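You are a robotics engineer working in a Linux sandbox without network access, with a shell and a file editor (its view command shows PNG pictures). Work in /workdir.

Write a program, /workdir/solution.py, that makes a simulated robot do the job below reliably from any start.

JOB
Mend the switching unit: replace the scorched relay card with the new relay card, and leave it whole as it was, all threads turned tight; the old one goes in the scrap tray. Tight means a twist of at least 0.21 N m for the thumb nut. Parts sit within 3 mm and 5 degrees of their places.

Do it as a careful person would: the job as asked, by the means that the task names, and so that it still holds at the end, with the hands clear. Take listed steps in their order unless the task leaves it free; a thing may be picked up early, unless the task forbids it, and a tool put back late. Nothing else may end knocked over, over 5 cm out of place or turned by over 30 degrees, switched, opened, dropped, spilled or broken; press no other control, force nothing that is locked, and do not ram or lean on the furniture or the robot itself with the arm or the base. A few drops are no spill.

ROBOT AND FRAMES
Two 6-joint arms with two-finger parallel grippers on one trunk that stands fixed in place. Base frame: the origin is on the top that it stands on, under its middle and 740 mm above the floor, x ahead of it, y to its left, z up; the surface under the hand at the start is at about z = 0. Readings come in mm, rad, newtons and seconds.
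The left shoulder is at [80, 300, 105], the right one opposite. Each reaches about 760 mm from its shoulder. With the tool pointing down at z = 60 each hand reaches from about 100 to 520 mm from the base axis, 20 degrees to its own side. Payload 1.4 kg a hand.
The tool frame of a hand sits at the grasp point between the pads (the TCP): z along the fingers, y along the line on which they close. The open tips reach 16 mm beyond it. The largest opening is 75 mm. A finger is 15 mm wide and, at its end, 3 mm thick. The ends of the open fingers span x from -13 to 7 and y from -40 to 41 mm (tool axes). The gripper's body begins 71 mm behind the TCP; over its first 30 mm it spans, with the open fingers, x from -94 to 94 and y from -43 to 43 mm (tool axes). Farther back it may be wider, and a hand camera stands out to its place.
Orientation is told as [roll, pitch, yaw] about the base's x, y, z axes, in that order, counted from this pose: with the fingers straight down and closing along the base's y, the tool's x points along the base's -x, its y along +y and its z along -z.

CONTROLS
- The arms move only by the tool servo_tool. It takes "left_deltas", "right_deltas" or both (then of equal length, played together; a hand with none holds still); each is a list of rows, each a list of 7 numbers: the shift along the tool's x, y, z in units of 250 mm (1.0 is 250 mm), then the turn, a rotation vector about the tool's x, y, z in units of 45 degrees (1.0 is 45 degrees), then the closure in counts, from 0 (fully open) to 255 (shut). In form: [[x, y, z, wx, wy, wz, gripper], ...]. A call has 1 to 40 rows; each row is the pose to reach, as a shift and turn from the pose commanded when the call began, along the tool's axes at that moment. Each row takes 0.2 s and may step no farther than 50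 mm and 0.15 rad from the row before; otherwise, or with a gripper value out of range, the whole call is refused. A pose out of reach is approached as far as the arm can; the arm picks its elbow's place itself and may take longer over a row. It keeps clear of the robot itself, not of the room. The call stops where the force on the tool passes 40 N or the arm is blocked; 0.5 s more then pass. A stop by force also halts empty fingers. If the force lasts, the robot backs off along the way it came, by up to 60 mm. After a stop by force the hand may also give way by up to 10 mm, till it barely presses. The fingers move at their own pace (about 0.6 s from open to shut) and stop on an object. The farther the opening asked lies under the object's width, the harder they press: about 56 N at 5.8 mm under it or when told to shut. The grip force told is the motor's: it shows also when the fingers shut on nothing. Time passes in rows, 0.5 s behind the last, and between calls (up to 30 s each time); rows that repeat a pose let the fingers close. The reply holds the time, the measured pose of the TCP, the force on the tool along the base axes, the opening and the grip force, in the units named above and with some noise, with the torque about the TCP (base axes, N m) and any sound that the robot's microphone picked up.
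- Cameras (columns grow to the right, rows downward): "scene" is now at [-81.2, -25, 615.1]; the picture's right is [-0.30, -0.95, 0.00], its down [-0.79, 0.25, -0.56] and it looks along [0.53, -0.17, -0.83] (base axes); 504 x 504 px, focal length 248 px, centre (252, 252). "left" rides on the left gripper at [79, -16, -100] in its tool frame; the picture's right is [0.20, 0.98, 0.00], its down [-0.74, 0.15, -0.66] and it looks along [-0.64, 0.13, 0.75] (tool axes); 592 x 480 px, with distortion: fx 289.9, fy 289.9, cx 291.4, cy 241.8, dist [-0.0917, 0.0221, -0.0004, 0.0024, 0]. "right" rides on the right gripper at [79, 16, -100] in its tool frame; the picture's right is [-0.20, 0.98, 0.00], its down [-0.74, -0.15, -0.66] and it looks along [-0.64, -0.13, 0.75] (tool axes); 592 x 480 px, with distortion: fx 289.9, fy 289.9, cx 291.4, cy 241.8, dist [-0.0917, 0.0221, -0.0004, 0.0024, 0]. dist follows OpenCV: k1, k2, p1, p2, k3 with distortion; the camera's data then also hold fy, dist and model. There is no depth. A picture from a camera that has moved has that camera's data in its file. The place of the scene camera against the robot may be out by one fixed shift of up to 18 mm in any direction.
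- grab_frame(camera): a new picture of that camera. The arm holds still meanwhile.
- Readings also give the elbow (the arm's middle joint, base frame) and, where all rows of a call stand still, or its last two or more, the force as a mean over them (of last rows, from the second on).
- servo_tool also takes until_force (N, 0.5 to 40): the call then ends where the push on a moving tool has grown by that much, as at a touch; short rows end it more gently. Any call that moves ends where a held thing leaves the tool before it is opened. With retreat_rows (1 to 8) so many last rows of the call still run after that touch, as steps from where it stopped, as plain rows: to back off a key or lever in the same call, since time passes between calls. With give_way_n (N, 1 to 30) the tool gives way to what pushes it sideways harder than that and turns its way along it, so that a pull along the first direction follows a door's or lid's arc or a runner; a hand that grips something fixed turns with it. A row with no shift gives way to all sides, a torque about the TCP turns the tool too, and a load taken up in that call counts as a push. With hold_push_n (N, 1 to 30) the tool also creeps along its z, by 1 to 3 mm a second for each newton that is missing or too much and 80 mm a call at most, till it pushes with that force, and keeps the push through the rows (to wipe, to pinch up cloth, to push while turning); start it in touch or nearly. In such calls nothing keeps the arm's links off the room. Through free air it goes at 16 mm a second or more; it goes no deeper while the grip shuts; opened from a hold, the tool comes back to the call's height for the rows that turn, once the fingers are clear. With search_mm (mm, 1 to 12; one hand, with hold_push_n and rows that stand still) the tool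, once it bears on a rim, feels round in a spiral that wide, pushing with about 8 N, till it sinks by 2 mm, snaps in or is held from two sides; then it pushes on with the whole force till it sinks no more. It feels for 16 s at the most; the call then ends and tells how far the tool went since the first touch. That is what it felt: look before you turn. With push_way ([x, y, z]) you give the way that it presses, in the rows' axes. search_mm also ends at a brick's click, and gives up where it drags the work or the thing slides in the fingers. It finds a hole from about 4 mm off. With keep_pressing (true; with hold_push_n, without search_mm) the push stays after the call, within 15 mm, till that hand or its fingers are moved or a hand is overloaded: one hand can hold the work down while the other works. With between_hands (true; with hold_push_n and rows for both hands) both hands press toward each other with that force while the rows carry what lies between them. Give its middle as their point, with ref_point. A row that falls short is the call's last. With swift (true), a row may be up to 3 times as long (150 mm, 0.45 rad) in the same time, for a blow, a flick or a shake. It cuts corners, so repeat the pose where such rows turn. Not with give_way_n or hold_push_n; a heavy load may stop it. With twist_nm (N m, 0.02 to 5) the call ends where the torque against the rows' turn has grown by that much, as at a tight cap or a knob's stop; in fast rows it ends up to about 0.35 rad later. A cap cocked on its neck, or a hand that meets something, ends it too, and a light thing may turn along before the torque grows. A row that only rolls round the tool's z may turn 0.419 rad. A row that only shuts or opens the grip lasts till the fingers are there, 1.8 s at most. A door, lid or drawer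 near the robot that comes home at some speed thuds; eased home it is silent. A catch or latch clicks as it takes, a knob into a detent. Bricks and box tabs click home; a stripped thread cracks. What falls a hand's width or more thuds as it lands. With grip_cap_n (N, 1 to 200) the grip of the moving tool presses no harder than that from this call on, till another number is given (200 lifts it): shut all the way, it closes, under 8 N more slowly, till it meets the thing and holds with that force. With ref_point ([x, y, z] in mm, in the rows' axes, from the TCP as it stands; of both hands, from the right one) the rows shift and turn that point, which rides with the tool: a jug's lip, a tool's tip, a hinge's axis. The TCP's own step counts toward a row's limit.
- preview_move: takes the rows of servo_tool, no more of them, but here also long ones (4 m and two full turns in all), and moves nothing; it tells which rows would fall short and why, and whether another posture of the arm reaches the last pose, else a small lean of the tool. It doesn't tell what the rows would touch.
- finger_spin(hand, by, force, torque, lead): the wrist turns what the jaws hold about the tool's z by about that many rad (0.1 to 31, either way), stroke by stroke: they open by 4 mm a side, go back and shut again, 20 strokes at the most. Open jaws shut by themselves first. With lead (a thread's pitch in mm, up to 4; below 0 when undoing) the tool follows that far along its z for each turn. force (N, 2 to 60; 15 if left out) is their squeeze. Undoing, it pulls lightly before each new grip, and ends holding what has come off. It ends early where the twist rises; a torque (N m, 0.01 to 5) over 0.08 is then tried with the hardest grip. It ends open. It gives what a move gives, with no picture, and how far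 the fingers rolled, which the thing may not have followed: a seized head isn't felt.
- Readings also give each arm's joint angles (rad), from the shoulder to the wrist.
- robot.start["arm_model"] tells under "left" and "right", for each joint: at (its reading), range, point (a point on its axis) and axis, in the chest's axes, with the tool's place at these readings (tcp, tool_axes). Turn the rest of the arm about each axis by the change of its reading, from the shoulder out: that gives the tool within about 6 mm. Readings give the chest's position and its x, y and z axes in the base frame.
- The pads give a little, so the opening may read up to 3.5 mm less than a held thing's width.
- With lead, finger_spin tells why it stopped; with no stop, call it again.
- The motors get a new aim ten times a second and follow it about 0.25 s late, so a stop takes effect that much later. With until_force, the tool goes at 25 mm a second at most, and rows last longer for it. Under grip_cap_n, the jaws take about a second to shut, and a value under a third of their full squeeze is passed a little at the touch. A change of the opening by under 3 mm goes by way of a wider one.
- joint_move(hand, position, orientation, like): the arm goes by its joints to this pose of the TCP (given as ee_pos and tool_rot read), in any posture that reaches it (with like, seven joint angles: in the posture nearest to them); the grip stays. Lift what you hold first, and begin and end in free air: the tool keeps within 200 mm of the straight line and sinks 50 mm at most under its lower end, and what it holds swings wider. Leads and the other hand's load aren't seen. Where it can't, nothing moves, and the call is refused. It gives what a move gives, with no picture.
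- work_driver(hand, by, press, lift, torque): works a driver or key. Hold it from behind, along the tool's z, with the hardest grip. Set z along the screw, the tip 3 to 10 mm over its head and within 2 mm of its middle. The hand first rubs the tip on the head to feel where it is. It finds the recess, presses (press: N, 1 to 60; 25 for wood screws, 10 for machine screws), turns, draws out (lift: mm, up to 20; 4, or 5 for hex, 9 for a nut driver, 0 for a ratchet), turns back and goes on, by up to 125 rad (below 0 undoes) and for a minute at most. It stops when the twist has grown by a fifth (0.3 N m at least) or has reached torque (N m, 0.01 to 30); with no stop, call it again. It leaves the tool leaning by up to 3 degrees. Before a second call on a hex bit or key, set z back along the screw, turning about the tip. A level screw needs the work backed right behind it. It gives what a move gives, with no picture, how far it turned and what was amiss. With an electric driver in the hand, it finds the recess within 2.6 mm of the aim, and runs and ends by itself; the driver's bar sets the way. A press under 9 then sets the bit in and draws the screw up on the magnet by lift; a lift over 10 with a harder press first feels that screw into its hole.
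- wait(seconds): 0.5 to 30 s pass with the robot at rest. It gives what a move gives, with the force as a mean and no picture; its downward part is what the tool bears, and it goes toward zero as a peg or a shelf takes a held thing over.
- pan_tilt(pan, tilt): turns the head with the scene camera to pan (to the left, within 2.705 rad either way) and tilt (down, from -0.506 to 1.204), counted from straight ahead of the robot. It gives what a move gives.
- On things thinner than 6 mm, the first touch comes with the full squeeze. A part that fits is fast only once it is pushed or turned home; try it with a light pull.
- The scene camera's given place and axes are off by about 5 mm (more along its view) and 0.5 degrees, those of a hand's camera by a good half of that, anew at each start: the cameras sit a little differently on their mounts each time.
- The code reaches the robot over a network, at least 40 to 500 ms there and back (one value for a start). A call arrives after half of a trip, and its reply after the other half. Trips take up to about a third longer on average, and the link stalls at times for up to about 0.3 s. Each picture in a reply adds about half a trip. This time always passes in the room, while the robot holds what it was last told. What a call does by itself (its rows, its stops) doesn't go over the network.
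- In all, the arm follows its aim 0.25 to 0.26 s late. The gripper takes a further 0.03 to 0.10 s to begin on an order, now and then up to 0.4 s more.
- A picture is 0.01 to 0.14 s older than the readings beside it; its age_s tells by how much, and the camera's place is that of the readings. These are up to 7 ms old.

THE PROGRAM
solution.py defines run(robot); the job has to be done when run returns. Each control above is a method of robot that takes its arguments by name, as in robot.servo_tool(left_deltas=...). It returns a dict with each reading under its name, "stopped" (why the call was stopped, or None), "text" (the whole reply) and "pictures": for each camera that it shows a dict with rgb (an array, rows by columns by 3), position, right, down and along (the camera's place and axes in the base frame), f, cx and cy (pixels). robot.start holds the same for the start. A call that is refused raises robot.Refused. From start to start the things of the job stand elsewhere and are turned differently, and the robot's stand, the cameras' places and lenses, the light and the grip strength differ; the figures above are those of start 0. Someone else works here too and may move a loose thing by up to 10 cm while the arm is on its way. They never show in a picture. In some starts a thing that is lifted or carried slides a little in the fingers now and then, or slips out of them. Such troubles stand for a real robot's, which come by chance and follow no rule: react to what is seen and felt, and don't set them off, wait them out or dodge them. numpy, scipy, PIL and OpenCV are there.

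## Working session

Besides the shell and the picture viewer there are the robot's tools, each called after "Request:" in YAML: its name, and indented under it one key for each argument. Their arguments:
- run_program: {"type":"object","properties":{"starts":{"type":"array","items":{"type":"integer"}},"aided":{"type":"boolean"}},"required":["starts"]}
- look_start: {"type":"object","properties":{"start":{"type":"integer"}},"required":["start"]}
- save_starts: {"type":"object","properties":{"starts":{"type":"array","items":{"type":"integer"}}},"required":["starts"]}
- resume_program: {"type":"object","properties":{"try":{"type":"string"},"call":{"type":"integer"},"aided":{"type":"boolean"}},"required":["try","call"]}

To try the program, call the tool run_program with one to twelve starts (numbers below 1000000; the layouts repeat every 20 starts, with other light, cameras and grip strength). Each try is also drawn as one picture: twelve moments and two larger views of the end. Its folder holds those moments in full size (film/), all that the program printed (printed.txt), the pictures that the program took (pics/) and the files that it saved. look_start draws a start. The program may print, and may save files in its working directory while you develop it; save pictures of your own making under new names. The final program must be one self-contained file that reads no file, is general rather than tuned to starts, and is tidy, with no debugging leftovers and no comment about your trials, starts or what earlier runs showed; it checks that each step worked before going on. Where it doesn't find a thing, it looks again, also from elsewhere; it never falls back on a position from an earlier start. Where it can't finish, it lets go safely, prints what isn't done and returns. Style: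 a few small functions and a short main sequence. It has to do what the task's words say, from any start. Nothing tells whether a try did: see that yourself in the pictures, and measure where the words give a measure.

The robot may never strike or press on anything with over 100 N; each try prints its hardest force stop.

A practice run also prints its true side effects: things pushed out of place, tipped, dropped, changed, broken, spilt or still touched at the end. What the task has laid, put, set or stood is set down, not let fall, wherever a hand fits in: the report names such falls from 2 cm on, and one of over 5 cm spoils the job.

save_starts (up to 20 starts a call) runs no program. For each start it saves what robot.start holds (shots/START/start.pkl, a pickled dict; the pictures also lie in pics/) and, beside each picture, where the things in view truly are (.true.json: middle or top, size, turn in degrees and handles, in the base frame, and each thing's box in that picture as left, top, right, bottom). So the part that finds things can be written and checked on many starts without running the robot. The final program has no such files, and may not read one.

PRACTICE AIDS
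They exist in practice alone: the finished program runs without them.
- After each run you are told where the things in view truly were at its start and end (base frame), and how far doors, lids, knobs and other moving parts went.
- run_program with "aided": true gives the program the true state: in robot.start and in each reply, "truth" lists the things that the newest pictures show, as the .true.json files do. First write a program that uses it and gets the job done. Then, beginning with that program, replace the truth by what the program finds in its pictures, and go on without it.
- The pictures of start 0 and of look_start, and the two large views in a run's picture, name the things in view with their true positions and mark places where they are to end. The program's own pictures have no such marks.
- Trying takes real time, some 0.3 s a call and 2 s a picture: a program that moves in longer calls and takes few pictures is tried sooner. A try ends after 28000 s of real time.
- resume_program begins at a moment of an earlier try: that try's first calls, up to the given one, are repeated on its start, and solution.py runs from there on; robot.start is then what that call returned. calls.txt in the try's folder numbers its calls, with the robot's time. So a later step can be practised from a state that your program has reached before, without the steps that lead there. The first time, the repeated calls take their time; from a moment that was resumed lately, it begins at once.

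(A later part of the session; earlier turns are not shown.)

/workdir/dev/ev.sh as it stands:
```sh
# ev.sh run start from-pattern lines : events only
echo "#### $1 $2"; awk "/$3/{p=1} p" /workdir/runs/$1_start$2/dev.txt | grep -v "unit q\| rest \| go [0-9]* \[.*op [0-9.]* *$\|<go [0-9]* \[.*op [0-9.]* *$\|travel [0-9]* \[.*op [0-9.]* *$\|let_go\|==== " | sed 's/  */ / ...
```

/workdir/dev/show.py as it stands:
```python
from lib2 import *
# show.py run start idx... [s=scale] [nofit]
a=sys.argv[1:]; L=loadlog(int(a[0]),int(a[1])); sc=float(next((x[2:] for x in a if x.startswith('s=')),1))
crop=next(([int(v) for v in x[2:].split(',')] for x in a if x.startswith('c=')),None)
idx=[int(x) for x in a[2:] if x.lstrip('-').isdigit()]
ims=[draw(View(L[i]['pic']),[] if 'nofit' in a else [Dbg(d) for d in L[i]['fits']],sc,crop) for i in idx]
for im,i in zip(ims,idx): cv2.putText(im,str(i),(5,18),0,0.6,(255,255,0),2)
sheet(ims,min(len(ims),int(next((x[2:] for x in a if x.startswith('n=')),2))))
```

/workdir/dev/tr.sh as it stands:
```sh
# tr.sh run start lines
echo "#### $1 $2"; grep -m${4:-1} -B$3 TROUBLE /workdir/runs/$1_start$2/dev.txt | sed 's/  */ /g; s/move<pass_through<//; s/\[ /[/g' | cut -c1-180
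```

```bash
cd /workdir/dev; sh ev.sh 036 200 DROP 32; sh tr.sh 036 195 12; sh ev.sh 036 189 DROP 22
```

```text
#### 036 200
!!!! DROP left thumb nut 0
!!!! TROUBLE the left thumb nut slipped out of the fingers
!!!! SEARCH left thumb nut
85 t204 L rest 20 [289 276.4 169.8 -0.3 -0.6 -5.9] op 0.0 
86 PIC 12 scene survey<charts
89 PIC 13 left look<look_at
 identify True trace [8.4 98.2 72 ] [([3, 97, 88.]), 53.0, 28), ([0, -98, 79.]), -90.0, 0)]
 left thumb nut q0.49 n47 [7.1 98.8 86.3 -179.9 -0.8 124.4] d [0 0 0 0 0 0.] err [4.1 1.9 -8.8] true yaw 143.0 tilt 28
90 t221 L rest 21 [289.7 276.3 170.7 0.5 -0.2 -5.9] op 75.2 
91 PIC 14 scene survey<turn_over<recover<lay_aside
 plan left thumb nut 14.7 left [0 -8.1 -2.6 180 36 90 ] [318.7 303.9 17.8 -107.3 0.5 4.7]
94 PIC 15 left look<reach_round<take_hold<turn_over
 left thumb nut q0.00 n2 [6.9 98.8 86.3 -179.3 0.5 4.4] d [-0.3 -0.1 0 0 0 0 ] err [3.8 1.8 -8.8] true yaw 143.0 tilt 28
 left thumb nut q0.19 n16 [4.6 89.2 92.4 -178.3 0.7 4.4] d [-2.5 -9.6 6.1 1 0.3 0 ] err [1.5 -7.6 -2.7] true yaw 143.0 tilt 28
!!!! TROUBLE the left thumb nut is no longer where it was
95 t239 L rest 16 [286.2 274.8 168.5 -0.4 -0.6 -6.2] op 47.2 
!!!! SEARCH left thumb nut
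96 PIC 16 scene survey<charts
99 PIC 17 left look<look_at
 identify False trace [8.4 98.2 72 ] [([3, 97, 88.]), 53.0, 28), ([0, -98, 79.]), -90.0, 0)]
102 PIC 18 left look<look_at<charts<search
105 PIC 19 left look<look_at
 identify False trace [5.6 99.5 72 ] [([3, 97, 88.]), 53.0, 28), ([0, -98, 79.]), -90.0, 0)]
108 PIC 20 left look<look_at<charts<search
111 PIC 21 left look<look_at
 identify False trace [4.2 95.3 85 ] [([3, 97, 88.]), 53.0, 28), ([0, -98, 79.]), -90.0, 0)]
114 PIC 22 left look<look_at<charts<search
115 t290 L rest 21 [288 276.6 170.9 -0.2 -0.2 -6.2] op 75.1 
118 PIC 23 right look<look_at
 identify False trace [-1.4 84.6 72 ] [([3, 97, 88.]), 53.0, 28), ([0, -98, 79.]), -90.0, 0)]
121 PIC 24 right look<look_at<charts<search
122 t314 R rest 15 [213.1 -468.7 171.2 0.1 -1.2 -47.6] op 75.1 
#### 036 195
 new relay card q0.66 n345 [52. 296.9 6.5 5.8 -2.6 103.7] d [-9.1 -10.1 6.5 1.3 6.2 3. ] err [-0.7 -2.3 -0. ] true yaw -76.0 tilt 7
 plan new relay card 13.4 left [-1.6 0. 32.3 0. -14. 0. ] [339.2 73.2 30. 0. -0. -0.4]
259 t442 L go 3 [398. 370.5 54.6 -5.7 -11.6 -75.6] F [0.7, -0.5, 1.0] Mz 0.0 op 70.7 
260 PIC 47 left look<reach_round<take_hold<pick
 unit q0.89 n85 innov [0.7 0.4 -0.3 0.2 -0. 0.1]
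 new relay card q0.87 n437 [51.2 297.6 7. -6.4 1.7 -76. ] d [-0.8 0.7 0.5 -0.7 0.3 0.3] err [-1.4 -1.4 0.5] true yaw -76.0 tilt 7
261 t444 L go 2 [394.1 372.6 38.7 -7.1 -12.2 -74.9] F [-5.6, -1.8, -1.4] Mz 0.07 op 70.7 
262 t445 L go 1 [397.2 372.9 38.5 -6.6 -12.4 -74.9] F [5.0, 2.1, 0.9] Mz 0.09 op 70.8 
263 t445 L go 1 [395.4 370.8 37.5 -7. -12.2 -74.7] F [1.5, 0.4, 1.3] Mz -0.11 op 70.8 
264 t447 L jaws<take_hold<pick 1 [395.1 371. 37.4 -6.9 -12.2 -74.6] F [1.3, 0.3, -0.5] Mz 0.01 op 68.3 
265 t448 L jaws<let_go<take_hold 1 [394.5 370.9 36.7 -6.9 -12.2 -74.5] F [1.4, -0.4, 0.1] Mz 0.0 op 74.9 
266 t449 L let_go 2 [395.3 371.2 64.9 -6.8 -12.2 -74.5] F [-3.3, -1.2, -2.2] Mz 0.03 op 74.9 
!!!! TROUBLE the left hand did not get hold of the new relay card
#### 036 189
!!!! DROP left link plug 3
!!!! TROUBLE the left link plug slipped out of the fingers
!!!! SEARCH left link plug
195 t392 L rest 19 [283 366.9 166.3 -0.1 -2.7 16.2] op 0.1 
196 PIC 29 scene survey<charts
199 PIC 30 left look<look_at
 identify True trace [36.7 90.4 23.8] [([25, 92, 43.]), -81.0, 90), ([0, -52, 50.]), -90.0, 0)]
 left link plug q0.61 n46 [22.2 86.8 49.9 -179.8 -0.6 -25.8] d [0 0 0 0 0 0.] err [-2.7 -5.2 -6.1] true yaw 9.0 tilt 90
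200 t411 L rest 26 [282.6 366.9 167 0.5 -2.6 16 ] op 74.9 
201 PIC 31 scene survey<turn_over<recover<lay_aside
 plan left link plug 160.0 left [0 8.1 4.5 180 36 -90 ] [365.4 238.6 25.8 107.8 0.6 154 ]
 plan left link plug 118.0 left [0 0 1.9 -180 0 90 ] [371.8 252 26.2 179.8 0.6 154 ]
203 t448 L go 4 [313.6 83 101.1 -0.6 0.3 64.4] op 41.0 stopped in row 4 (left hand): the force on the tool passed its limit at 40 N (the readings are from after the stop)
!!!! TROUBLE the left hand was held up on its way
205 t456 L rest 24 [280.8 364.6 170.5 0.1 -2.5 17 ] op 41.0 
!!!! SEARCH left link plug
206 PIC 32 scene survey<charts
209 PIC 33 left look<look_at
 identify True trace [36.8 90.6 23.8] [([25, 92, 43.]), -81.0, 90), ([0, -52, 50.]), -90.0, 0)]
 left link plug q0.65 n49 [22 86.9 49.7 179.9 0.4 154.4] d [0 0 0 0 0 0.] err [-2.9 -5.1 -6.4] true yaw 9.0 tilt 90
210 t474 L rest 26 [280 366.1 167.6 0.2 -2.8 16.5] op 75.0 
211 PIC 34 scene survey<turn_over<recover<lay_aside
```

```bash
cd /workdir/dev; grep -B14 "TROUBLE the new relay card slipped" ../runs/036_start191/dev.txt | grep -v "unit q" | sed 's/  */ /g; s/move<pass_through<//; s/\[ /[/g' | cut -c1-150; grep -l "SEARCH .*\(nut\|plug\)" ../runs/0[1-3]*/dev.txt | cut -d/ -f3 | tr '\n' ' '; python3 show.py 36 200 13 15 17 nofit; cp ../pics/a.png ../pics/b.png; python3 show.py 36 189 30 33 36 nofit; python3 -c "
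import cv2,numpy as np
a,b=cv2.imread('/workdir/pics/a.png'),cv2.imread('/workdir/pics/b.png'); cv2.imwrite('/workdir/pics/a.png',np.vstack([b,a]))"
```

```text
 plan new relay card 14.5 left [-1.6 0. 32.3 0. -14. 0. ] [251.5 -95.3 30. -0. -0. 0.5]
308 t679 L travel 14 [217.3 103.8 116.2 2.4 -2.3 -72.5] F [3.7, -3.2, 2.7] Mz 0.06 op 70.9 
309 t681 L go 5 [217.7 105.4 57.3 2.7 -3.3 -72.8] F [-2.2, 2.6, 0.4] Mz 0.03 op 70.9 
310 t682 L go 1 [217.8 105.1 54.3 2.7 -2.9 -72.8] F [1.5, 0.6, 0.7] Mz 0.01 op 70.9 
311 PIC 61 left look<reach_round<take_hold<pick
 new relay card q0.85 n440 [-31.9 205.6 6.2 3.2 10.2 -72.6] d [0.1 0. -0.6 -0.7 -0.7 -0.1] err [0.1 -0.6 -0.4] true yaw -73.0 tilt 10
312 t684 L go 2 [216.4 105.7 38.2 3. -3.6 -72.9] F [1.4, -0.4, 0.4] Mz 0.01 op 70.9 
313 t685 L jaws<take_hold<pick 1 [216.6 105.7 38.3 3. -3.6 -73.1] F [0.4, 0.4, 1.0] Mz -0.04 op 51.8 
314 PIC 62 left look<take_hold<pick<put_in
 new relay card q0.81 n376 [-32.4 204.8 5.9 3.2 9.4 -72.7] d [0. -0.6 -0.3 -0.7 -0.4 0.1] err [0.5 -0.2 -0.7] true yaw -73.0 tilt 10
315 t688 L go 4 [217.3 106.1 53. 2.9 -3.3 -73. ] F [-1.7, 2.7, -3.0] Mz 0.03 op 51.8 
316 t690 L travel 18 [224.6 70.6 144.8 3.9 -5.1 -60.7] F [1.6, -1.4, 0.8] Mz 0.05 op 0.0 stopped in row 8 (left hand): the held thing left the tool; t
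!!!! TROUBLE the new relay card slipped out of the fingers
017_start12 017_start25 017_start29 019_start100 020_start100 020_start101 020_start111 020_start112 020_start113 020_start114 020_start115 020_start116 020_start117 020_start118 020_start119 021_start124 021_start125 021_start126 024_start142 024_start143 024_start144 024_start149 029_start145 030_start153 035_start179 036_start188 036_start189 036_start190 036_start191 036_start192 036_start193 036_start194 036_start195 036_start196 036_start197 036_start198 036_start200 
```

View /workdir/pics/a.png

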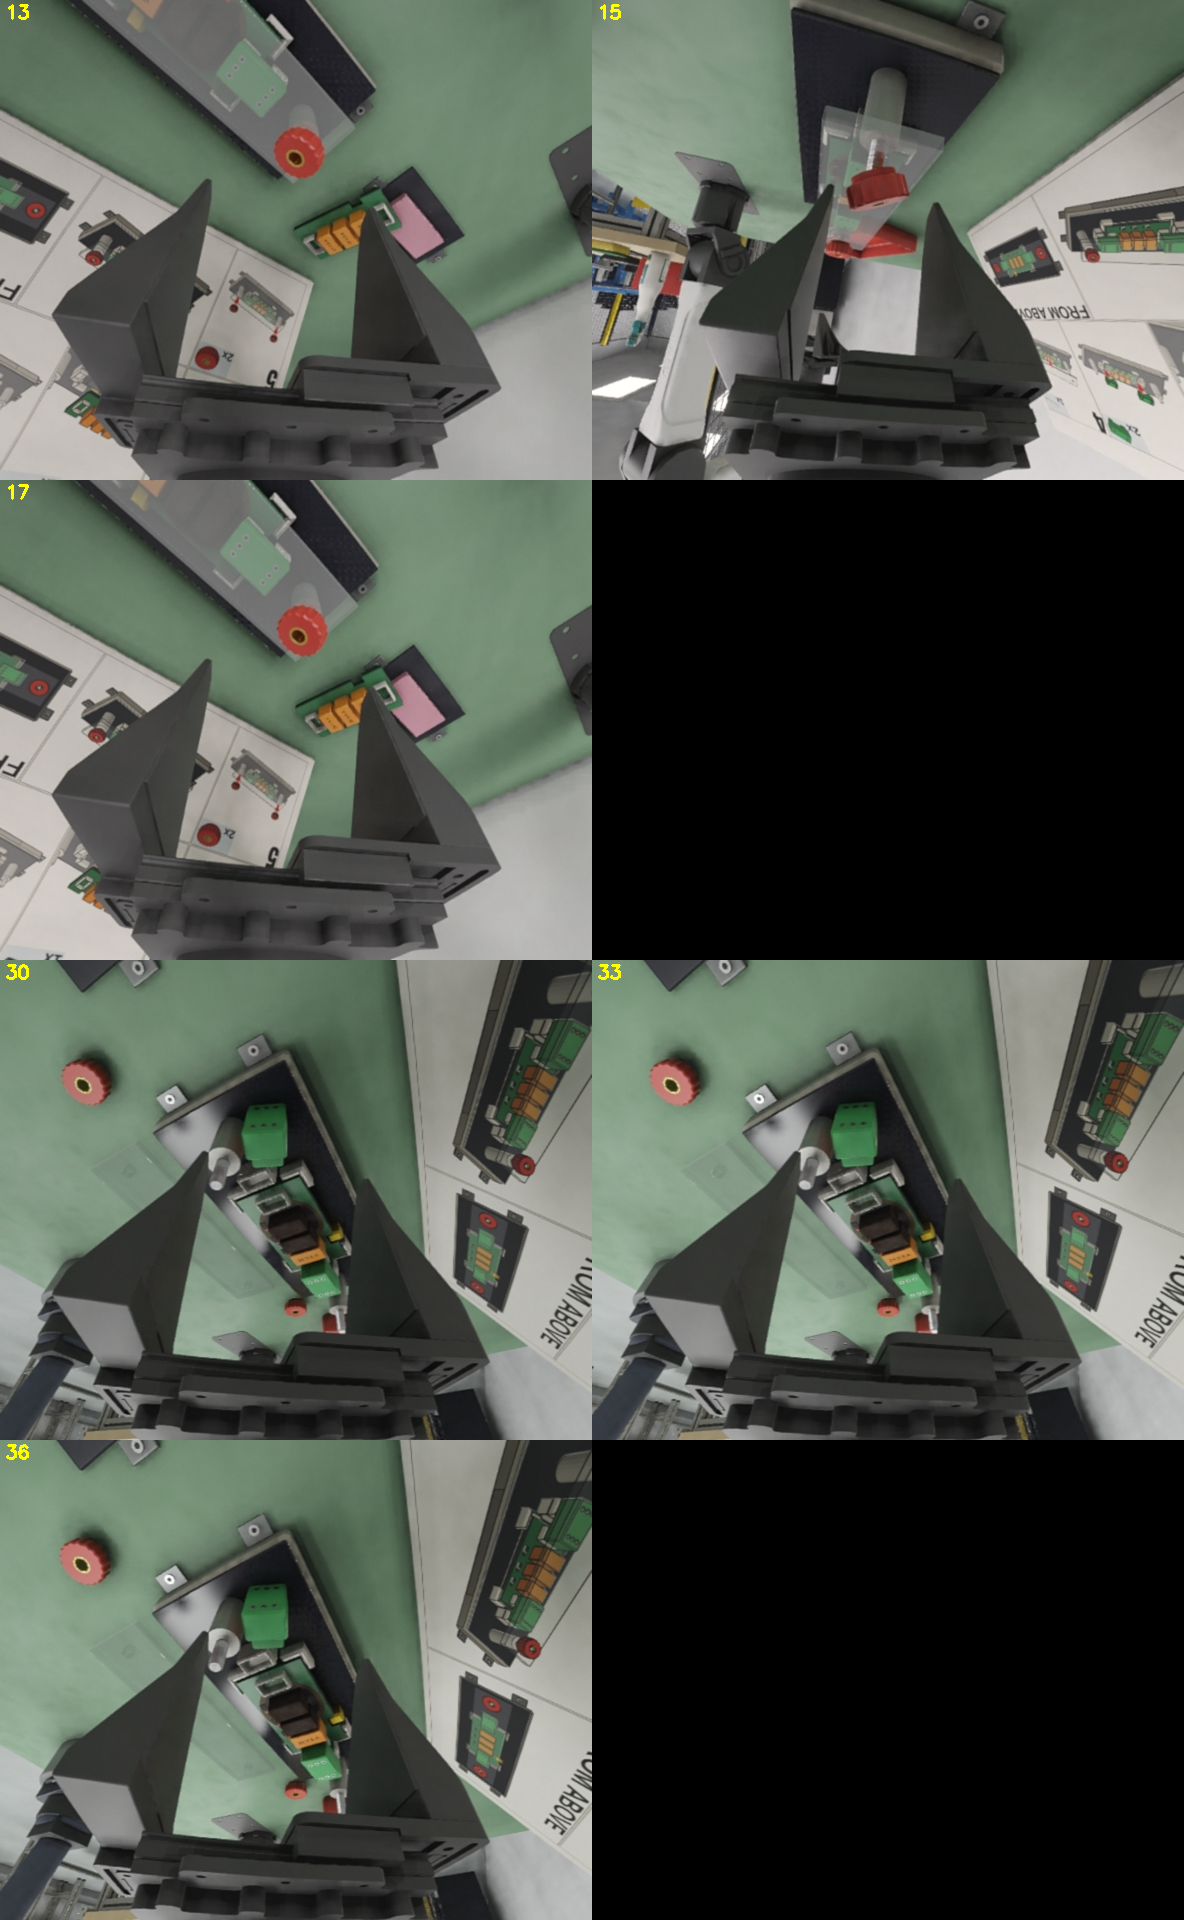

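```bash
cd /workdir/dev; ls -la; cat mkfinal.sh; cat mk.sh; wc -l *.py | tail -80
```

```text
total 20612
drwxr-xr-x 2 agent agent     4096 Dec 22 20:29 .
drwxr-xr-x 7 agent agent     4096 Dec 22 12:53 ..
-rw-r--r-- 1 agent agent     1333 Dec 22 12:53 base.py
-rw-r--r-- 1 agent agent     2515 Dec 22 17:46 e1.py
-rw-r--r-- 1 agent agent     3295 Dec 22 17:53 e2.py
-rw-r--r-- 1 agent agent     2852 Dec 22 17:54 e3.py
-rw-r--r-- 1 agent agent      281 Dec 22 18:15 e4.py
-rw-r--r-- 1 agent agent     5545 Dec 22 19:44 e5.py
-rw-r--r-- 1 agent agent      452 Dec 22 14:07 e6.py
-rw-r--r-- 1 agent agent      941 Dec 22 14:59 e7.py
-rw-r--r-- 1 agent agent      443 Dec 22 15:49 ev.sh
-rw-r--r-- 1 agent agent    69867 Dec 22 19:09 final_v1.py
-rw-r--r-- 1 agent agent     8122 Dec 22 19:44 harness.py
-rw-r--r-- 1 agent agent     4829 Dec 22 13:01 lib.py
-rw-r--r-- 1 agent agent     1694 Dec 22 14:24 lib2.py
-rw-r--r-- 1 agent agent      239 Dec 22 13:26 mk.sh
-rw-r--r-- 1 agent agent      469 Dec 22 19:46 mkany.py
-rw-r--r-- 1 agent agent     1300 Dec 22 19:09 mkfinal.sh
-rw-r--r-- 1 agent agent      152 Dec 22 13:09 mkx.sh
-rw-r--r-- 1 agent agent     3958 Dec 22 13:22 models.py
-rw-r--r-- 1 agent agent     3640 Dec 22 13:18 models_old.py
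-rw-r--r-- 1 agent agent      833 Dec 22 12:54 mont.py
-rw-r--r-- 1 agent agent     1111 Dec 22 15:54 o0
-rw-r--r-- 1 agent agent     1115 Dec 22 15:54 o1
-rw-r--r-- 1 agent agent     1060 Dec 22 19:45 o1.txt
-rw-r--r-- 1 agent agent     1327 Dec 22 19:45 o2.txt
-rw-r--r-- 1 agent agent    19484 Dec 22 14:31 old_p6.txt
-rw-r--r-- 1 agent agent    27083 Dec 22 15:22 old_p6b.txt
-rw-r--r-- 1 agent agent     5232 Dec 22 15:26 p1_geom.py
-rw-r--r-- 1 agent agent     4891 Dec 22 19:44 p2_models.py
-rw-r--r-- 1 agent agent     8850 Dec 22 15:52 p3_vision.py
-rw-r--r-- 1 agent agent     5624 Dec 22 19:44 p3b_chart.py
-rw-r--r-- 1 agent agent     4583 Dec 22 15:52 p4_arm.py
-rw-r--r-- 1 agent agent     6016 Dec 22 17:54 p5_hand.py
-rw-r--r-- 1 agent agent    34999 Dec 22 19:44 p6_job.py
-rw-r--r-- 1 agent agent     1079 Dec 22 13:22 par.json
-rw-r--r-- 1 agent agent      825 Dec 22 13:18 par_old.json
-rw-r--r-- 1 agent agent      573 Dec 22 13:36 show.py
-rw-r--r-- 1 agent agent     1497 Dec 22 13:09 start_model.py
-rw-r--r-- 1 agent agent      281 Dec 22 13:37 sub.py
-rw-r--r-- 1 agent agent      907 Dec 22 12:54 t1.py
-rw-r--r-- 1 agent agent     1391 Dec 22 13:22 t10.out
-rw-r--r-- 1 agent agent     2581 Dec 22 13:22 t10.py
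-rw-r--r-- 1 agent agent     1304 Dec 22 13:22 t11.py
-rw-r--r-- 1 agent agent     1196 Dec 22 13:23 t12.py
-rw-r--r-- 1 agent agent     1276 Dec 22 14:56 t13.py
-rw-r--r-- 1 agent agent      330 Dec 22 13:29 t14.py
-rw-r--r-- 1 agent agent      797 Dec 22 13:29 t15.py
-rw-r--r-- 1 agent agent      354 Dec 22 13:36 t16.py
-rw-r--r-- 1 agent agent      203 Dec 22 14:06 t17.py
-rw-r--r-- 1 agent agent      585 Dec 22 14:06 t18.py
-rw-r--r-- 1 agent agent     1035 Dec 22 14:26 t19.py
-rw-r--r-- 1 agent agent     1858 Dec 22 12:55 t2.py
-rw-r--r-- 1 agent agent     1423 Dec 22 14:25 t20.py
-rw-r--r-- 1 agent agent     1801 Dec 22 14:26 t21.py
-rw-r--r-- 1 agent agent     1273 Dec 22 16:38 t22.py
-rw-r--r-- 1 agent agent      286 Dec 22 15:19 t23.py
-rw-r--r-- 1 agent agent     1422 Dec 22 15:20 t24.py
-rw-r--r-- 1 agent agent      939 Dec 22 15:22 t25.py
-rw-r--r-- 1 agent agent      602 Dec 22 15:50 t26.py
-rw-r--r-- 1 agent agent      587 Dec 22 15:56 t27.py
-rw-r--r-- 1 agent agent      594 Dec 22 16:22 t28.py
-rw-r--r-- 1 agent agent      677 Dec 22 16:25 t29.py
-rw-r--r-- 1 agent agent     1512 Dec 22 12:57 t3.py
-rw-r--r-- 1 agent agent      815 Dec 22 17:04 t30.py
-rw-r--r-- 1 agent agent      676 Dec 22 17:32 t31.py
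-rw-r--r-- 1 agent agent     1081 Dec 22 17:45 t32.py
-rw-r--r-- 1 agent agent      765 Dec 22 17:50 t33.py
-rw-r--r-- 1 agent agent     2424 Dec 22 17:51 t34.py
-rw-r--r-- 1 agent agent      529 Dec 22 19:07 t35.py
-rw-r--r-- 1 agent agent     1265 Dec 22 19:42 t36.py
-rw-r--r-- 1 agent agent     1123 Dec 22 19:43 t37.py
-rw-r--r-- 1 agent agent     1204 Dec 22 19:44 t38.py
-rw-r--r-- 1 agent agent      874 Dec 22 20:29 t39.py
-rw-r--r-- 1 agent agent     1450 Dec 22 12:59 t4.py
-rw-r--r-- 1 agent agent     1135 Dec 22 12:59 t5.py
-rw-r--r-- 1 agent agent      903 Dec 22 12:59 t6.py
-rw-r--r-- 1 agent agent     1518 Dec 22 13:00 t7.py
-rw-r--r-- 1 agent agent     1756 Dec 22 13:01 t8.py
-rw-r--r-- 1 agent agent     1152 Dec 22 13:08 t9.py
-rw-r--r-- 1 agent agent      171 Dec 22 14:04 tr.sh
-rw-r--r-- 1 agent agent     1051 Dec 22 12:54 u.py
-rw-r--r-- 1 agent agent 20555084 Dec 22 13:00 u3.pkl
-rw-r--r-- 1 agent agent      316 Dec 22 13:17 v1.py
-rw-r--r-- 1 agent agent      251 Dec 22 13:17 v2.py
-rw-r--r-- 1 agent agent      582 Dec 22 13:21 v3.py
-rw-r--r-- 1 agent agent     4602 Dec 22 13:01 x_hand.py
-rw-r--r-- 1 agent agent      589 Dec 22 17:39 x_nut.py
-rw-r--r-- 1 agent agent      819 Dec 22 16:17 x_probe.py
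cd /workdir/dev
cat p1_geom.py p2_models.py p3_vision.py p3b_chart.py p4_arm.py p5_hand.py p6_job.py | grep -v "self.debug = " | python3 -c "import sys; sys.stdout.write(sys.stdin.read().rstrip()+'\n')" > ../solution.py
python3 - <<'P'
import ast,re,collections
s=open('/workdir/solution.py').read(); t=ast.parse(s)
words=collections.Counter(re.findall(r'[A-Za-z_]\w*',re.sub(r'""".*?"""|#[^\n]*','',s,flags=re.S)))
names=set()
for n in ast.walk(t):
    if isinstance(n,(ast.FunctionDef,ast.ClassDef)): names.add(n.name)
    if isinstance(n,ast.Name) and isinstance(n.ctx,ast.Store): names.add(n.id)
    if isinstance(n,ast.Attribute) and isinstance(n.ctx,ast.Store): names.add(n.attr)
print('once:',[n for n in names if words[n]<2])
for f in ast.walk(t):
    if isinstance(f,ast.FunctionDef):
        st={n.id for n in ast.walk(f) if isinstance(n,ast.Name) and isinstance(n.ctx,ast.Store)}|{a.arg for a in f.args.args}
        ld={n.id for n in ast.walk(f) if isinstance(n,ast.Name) and isinstance(n.ctx,ast.Load)}
        if st-ld-{'_'}: print(f.name,'unused',st-ld-{'_'})
L=s.splitlines(); print(len(L),'lines; longest',max(map(len,L)),'; over 120:',sum(len(l)>120 for l in L),'; longest fn',sorted(((f.end_lineno-f.lineno+1,f.name) for f in ast.walk(t) if isinstance(f,ast.FunctionDef)))[-4:])
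P
cd /workdir/dev
(cat p1_geom.py p2_models.py p3_vision.py p3b_chart.py p4_arm.py p5_hand.py p6_job.py; echo; echo "CFG = dict($1)"; cat harness.py $2) > ../solution.py
python3 -c "import ast;ast.parse(open('/workdir/solution.py').read())"
    24 base.py
    46 e1.py
    55 e2.py
    60 e3.py
     6 e4.py
    93 e5.py
    14 e6.py
    17 e7.py
  1434 final_v1.py
   113 harness.py
    81 lib.py
    35 lib2.py
     8 mkany.py
    50 models.py
    48 models_old.py
    20 mont.py
   145 p1_geom.py
    88 p2_models.py
   155 p3_vision.py
    92 p3b_chart.py
    94 p4_arm.py
   123 p5_hand.py
   737 p6_job.py
     8 show.py
     1 start_model.py
     4 sub.py
    17 t1.py
    44 t10.py
    20 t11.py
    14 t12.py
    22 t13.py
     6 t14.py
    12 t15.py
     6 t16.py
     6 t17.py
    10 t18.py
    19 t19.py
    24 t2.py
    19 t20.py
    25 t21.py
    18 t22.py
     6 t23.py
    23 t24.py
    13 t25.py
     9 t26.py
    12 t27.py
     7 t28.py
    13 t29.py
    28 t3.py
    12 t30.py
    11 t31.py
    17 t32.py
    12 t33.py
    40 t34.py
     9 t35.py
    17 t36.py
    19 t37.py
    18 t38.py
    11 t39.py
    22 t4.py
    21 t5.py
    16 t6.py
    26 t7.py
    31 t8.py
    18 t9.py
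    20 u.py
     6 v1.py
     4 v2.py
    11 v3.py
    74 x_hand.py
    12 x_nut.py
    15 x_probe.py
  4366 total
```

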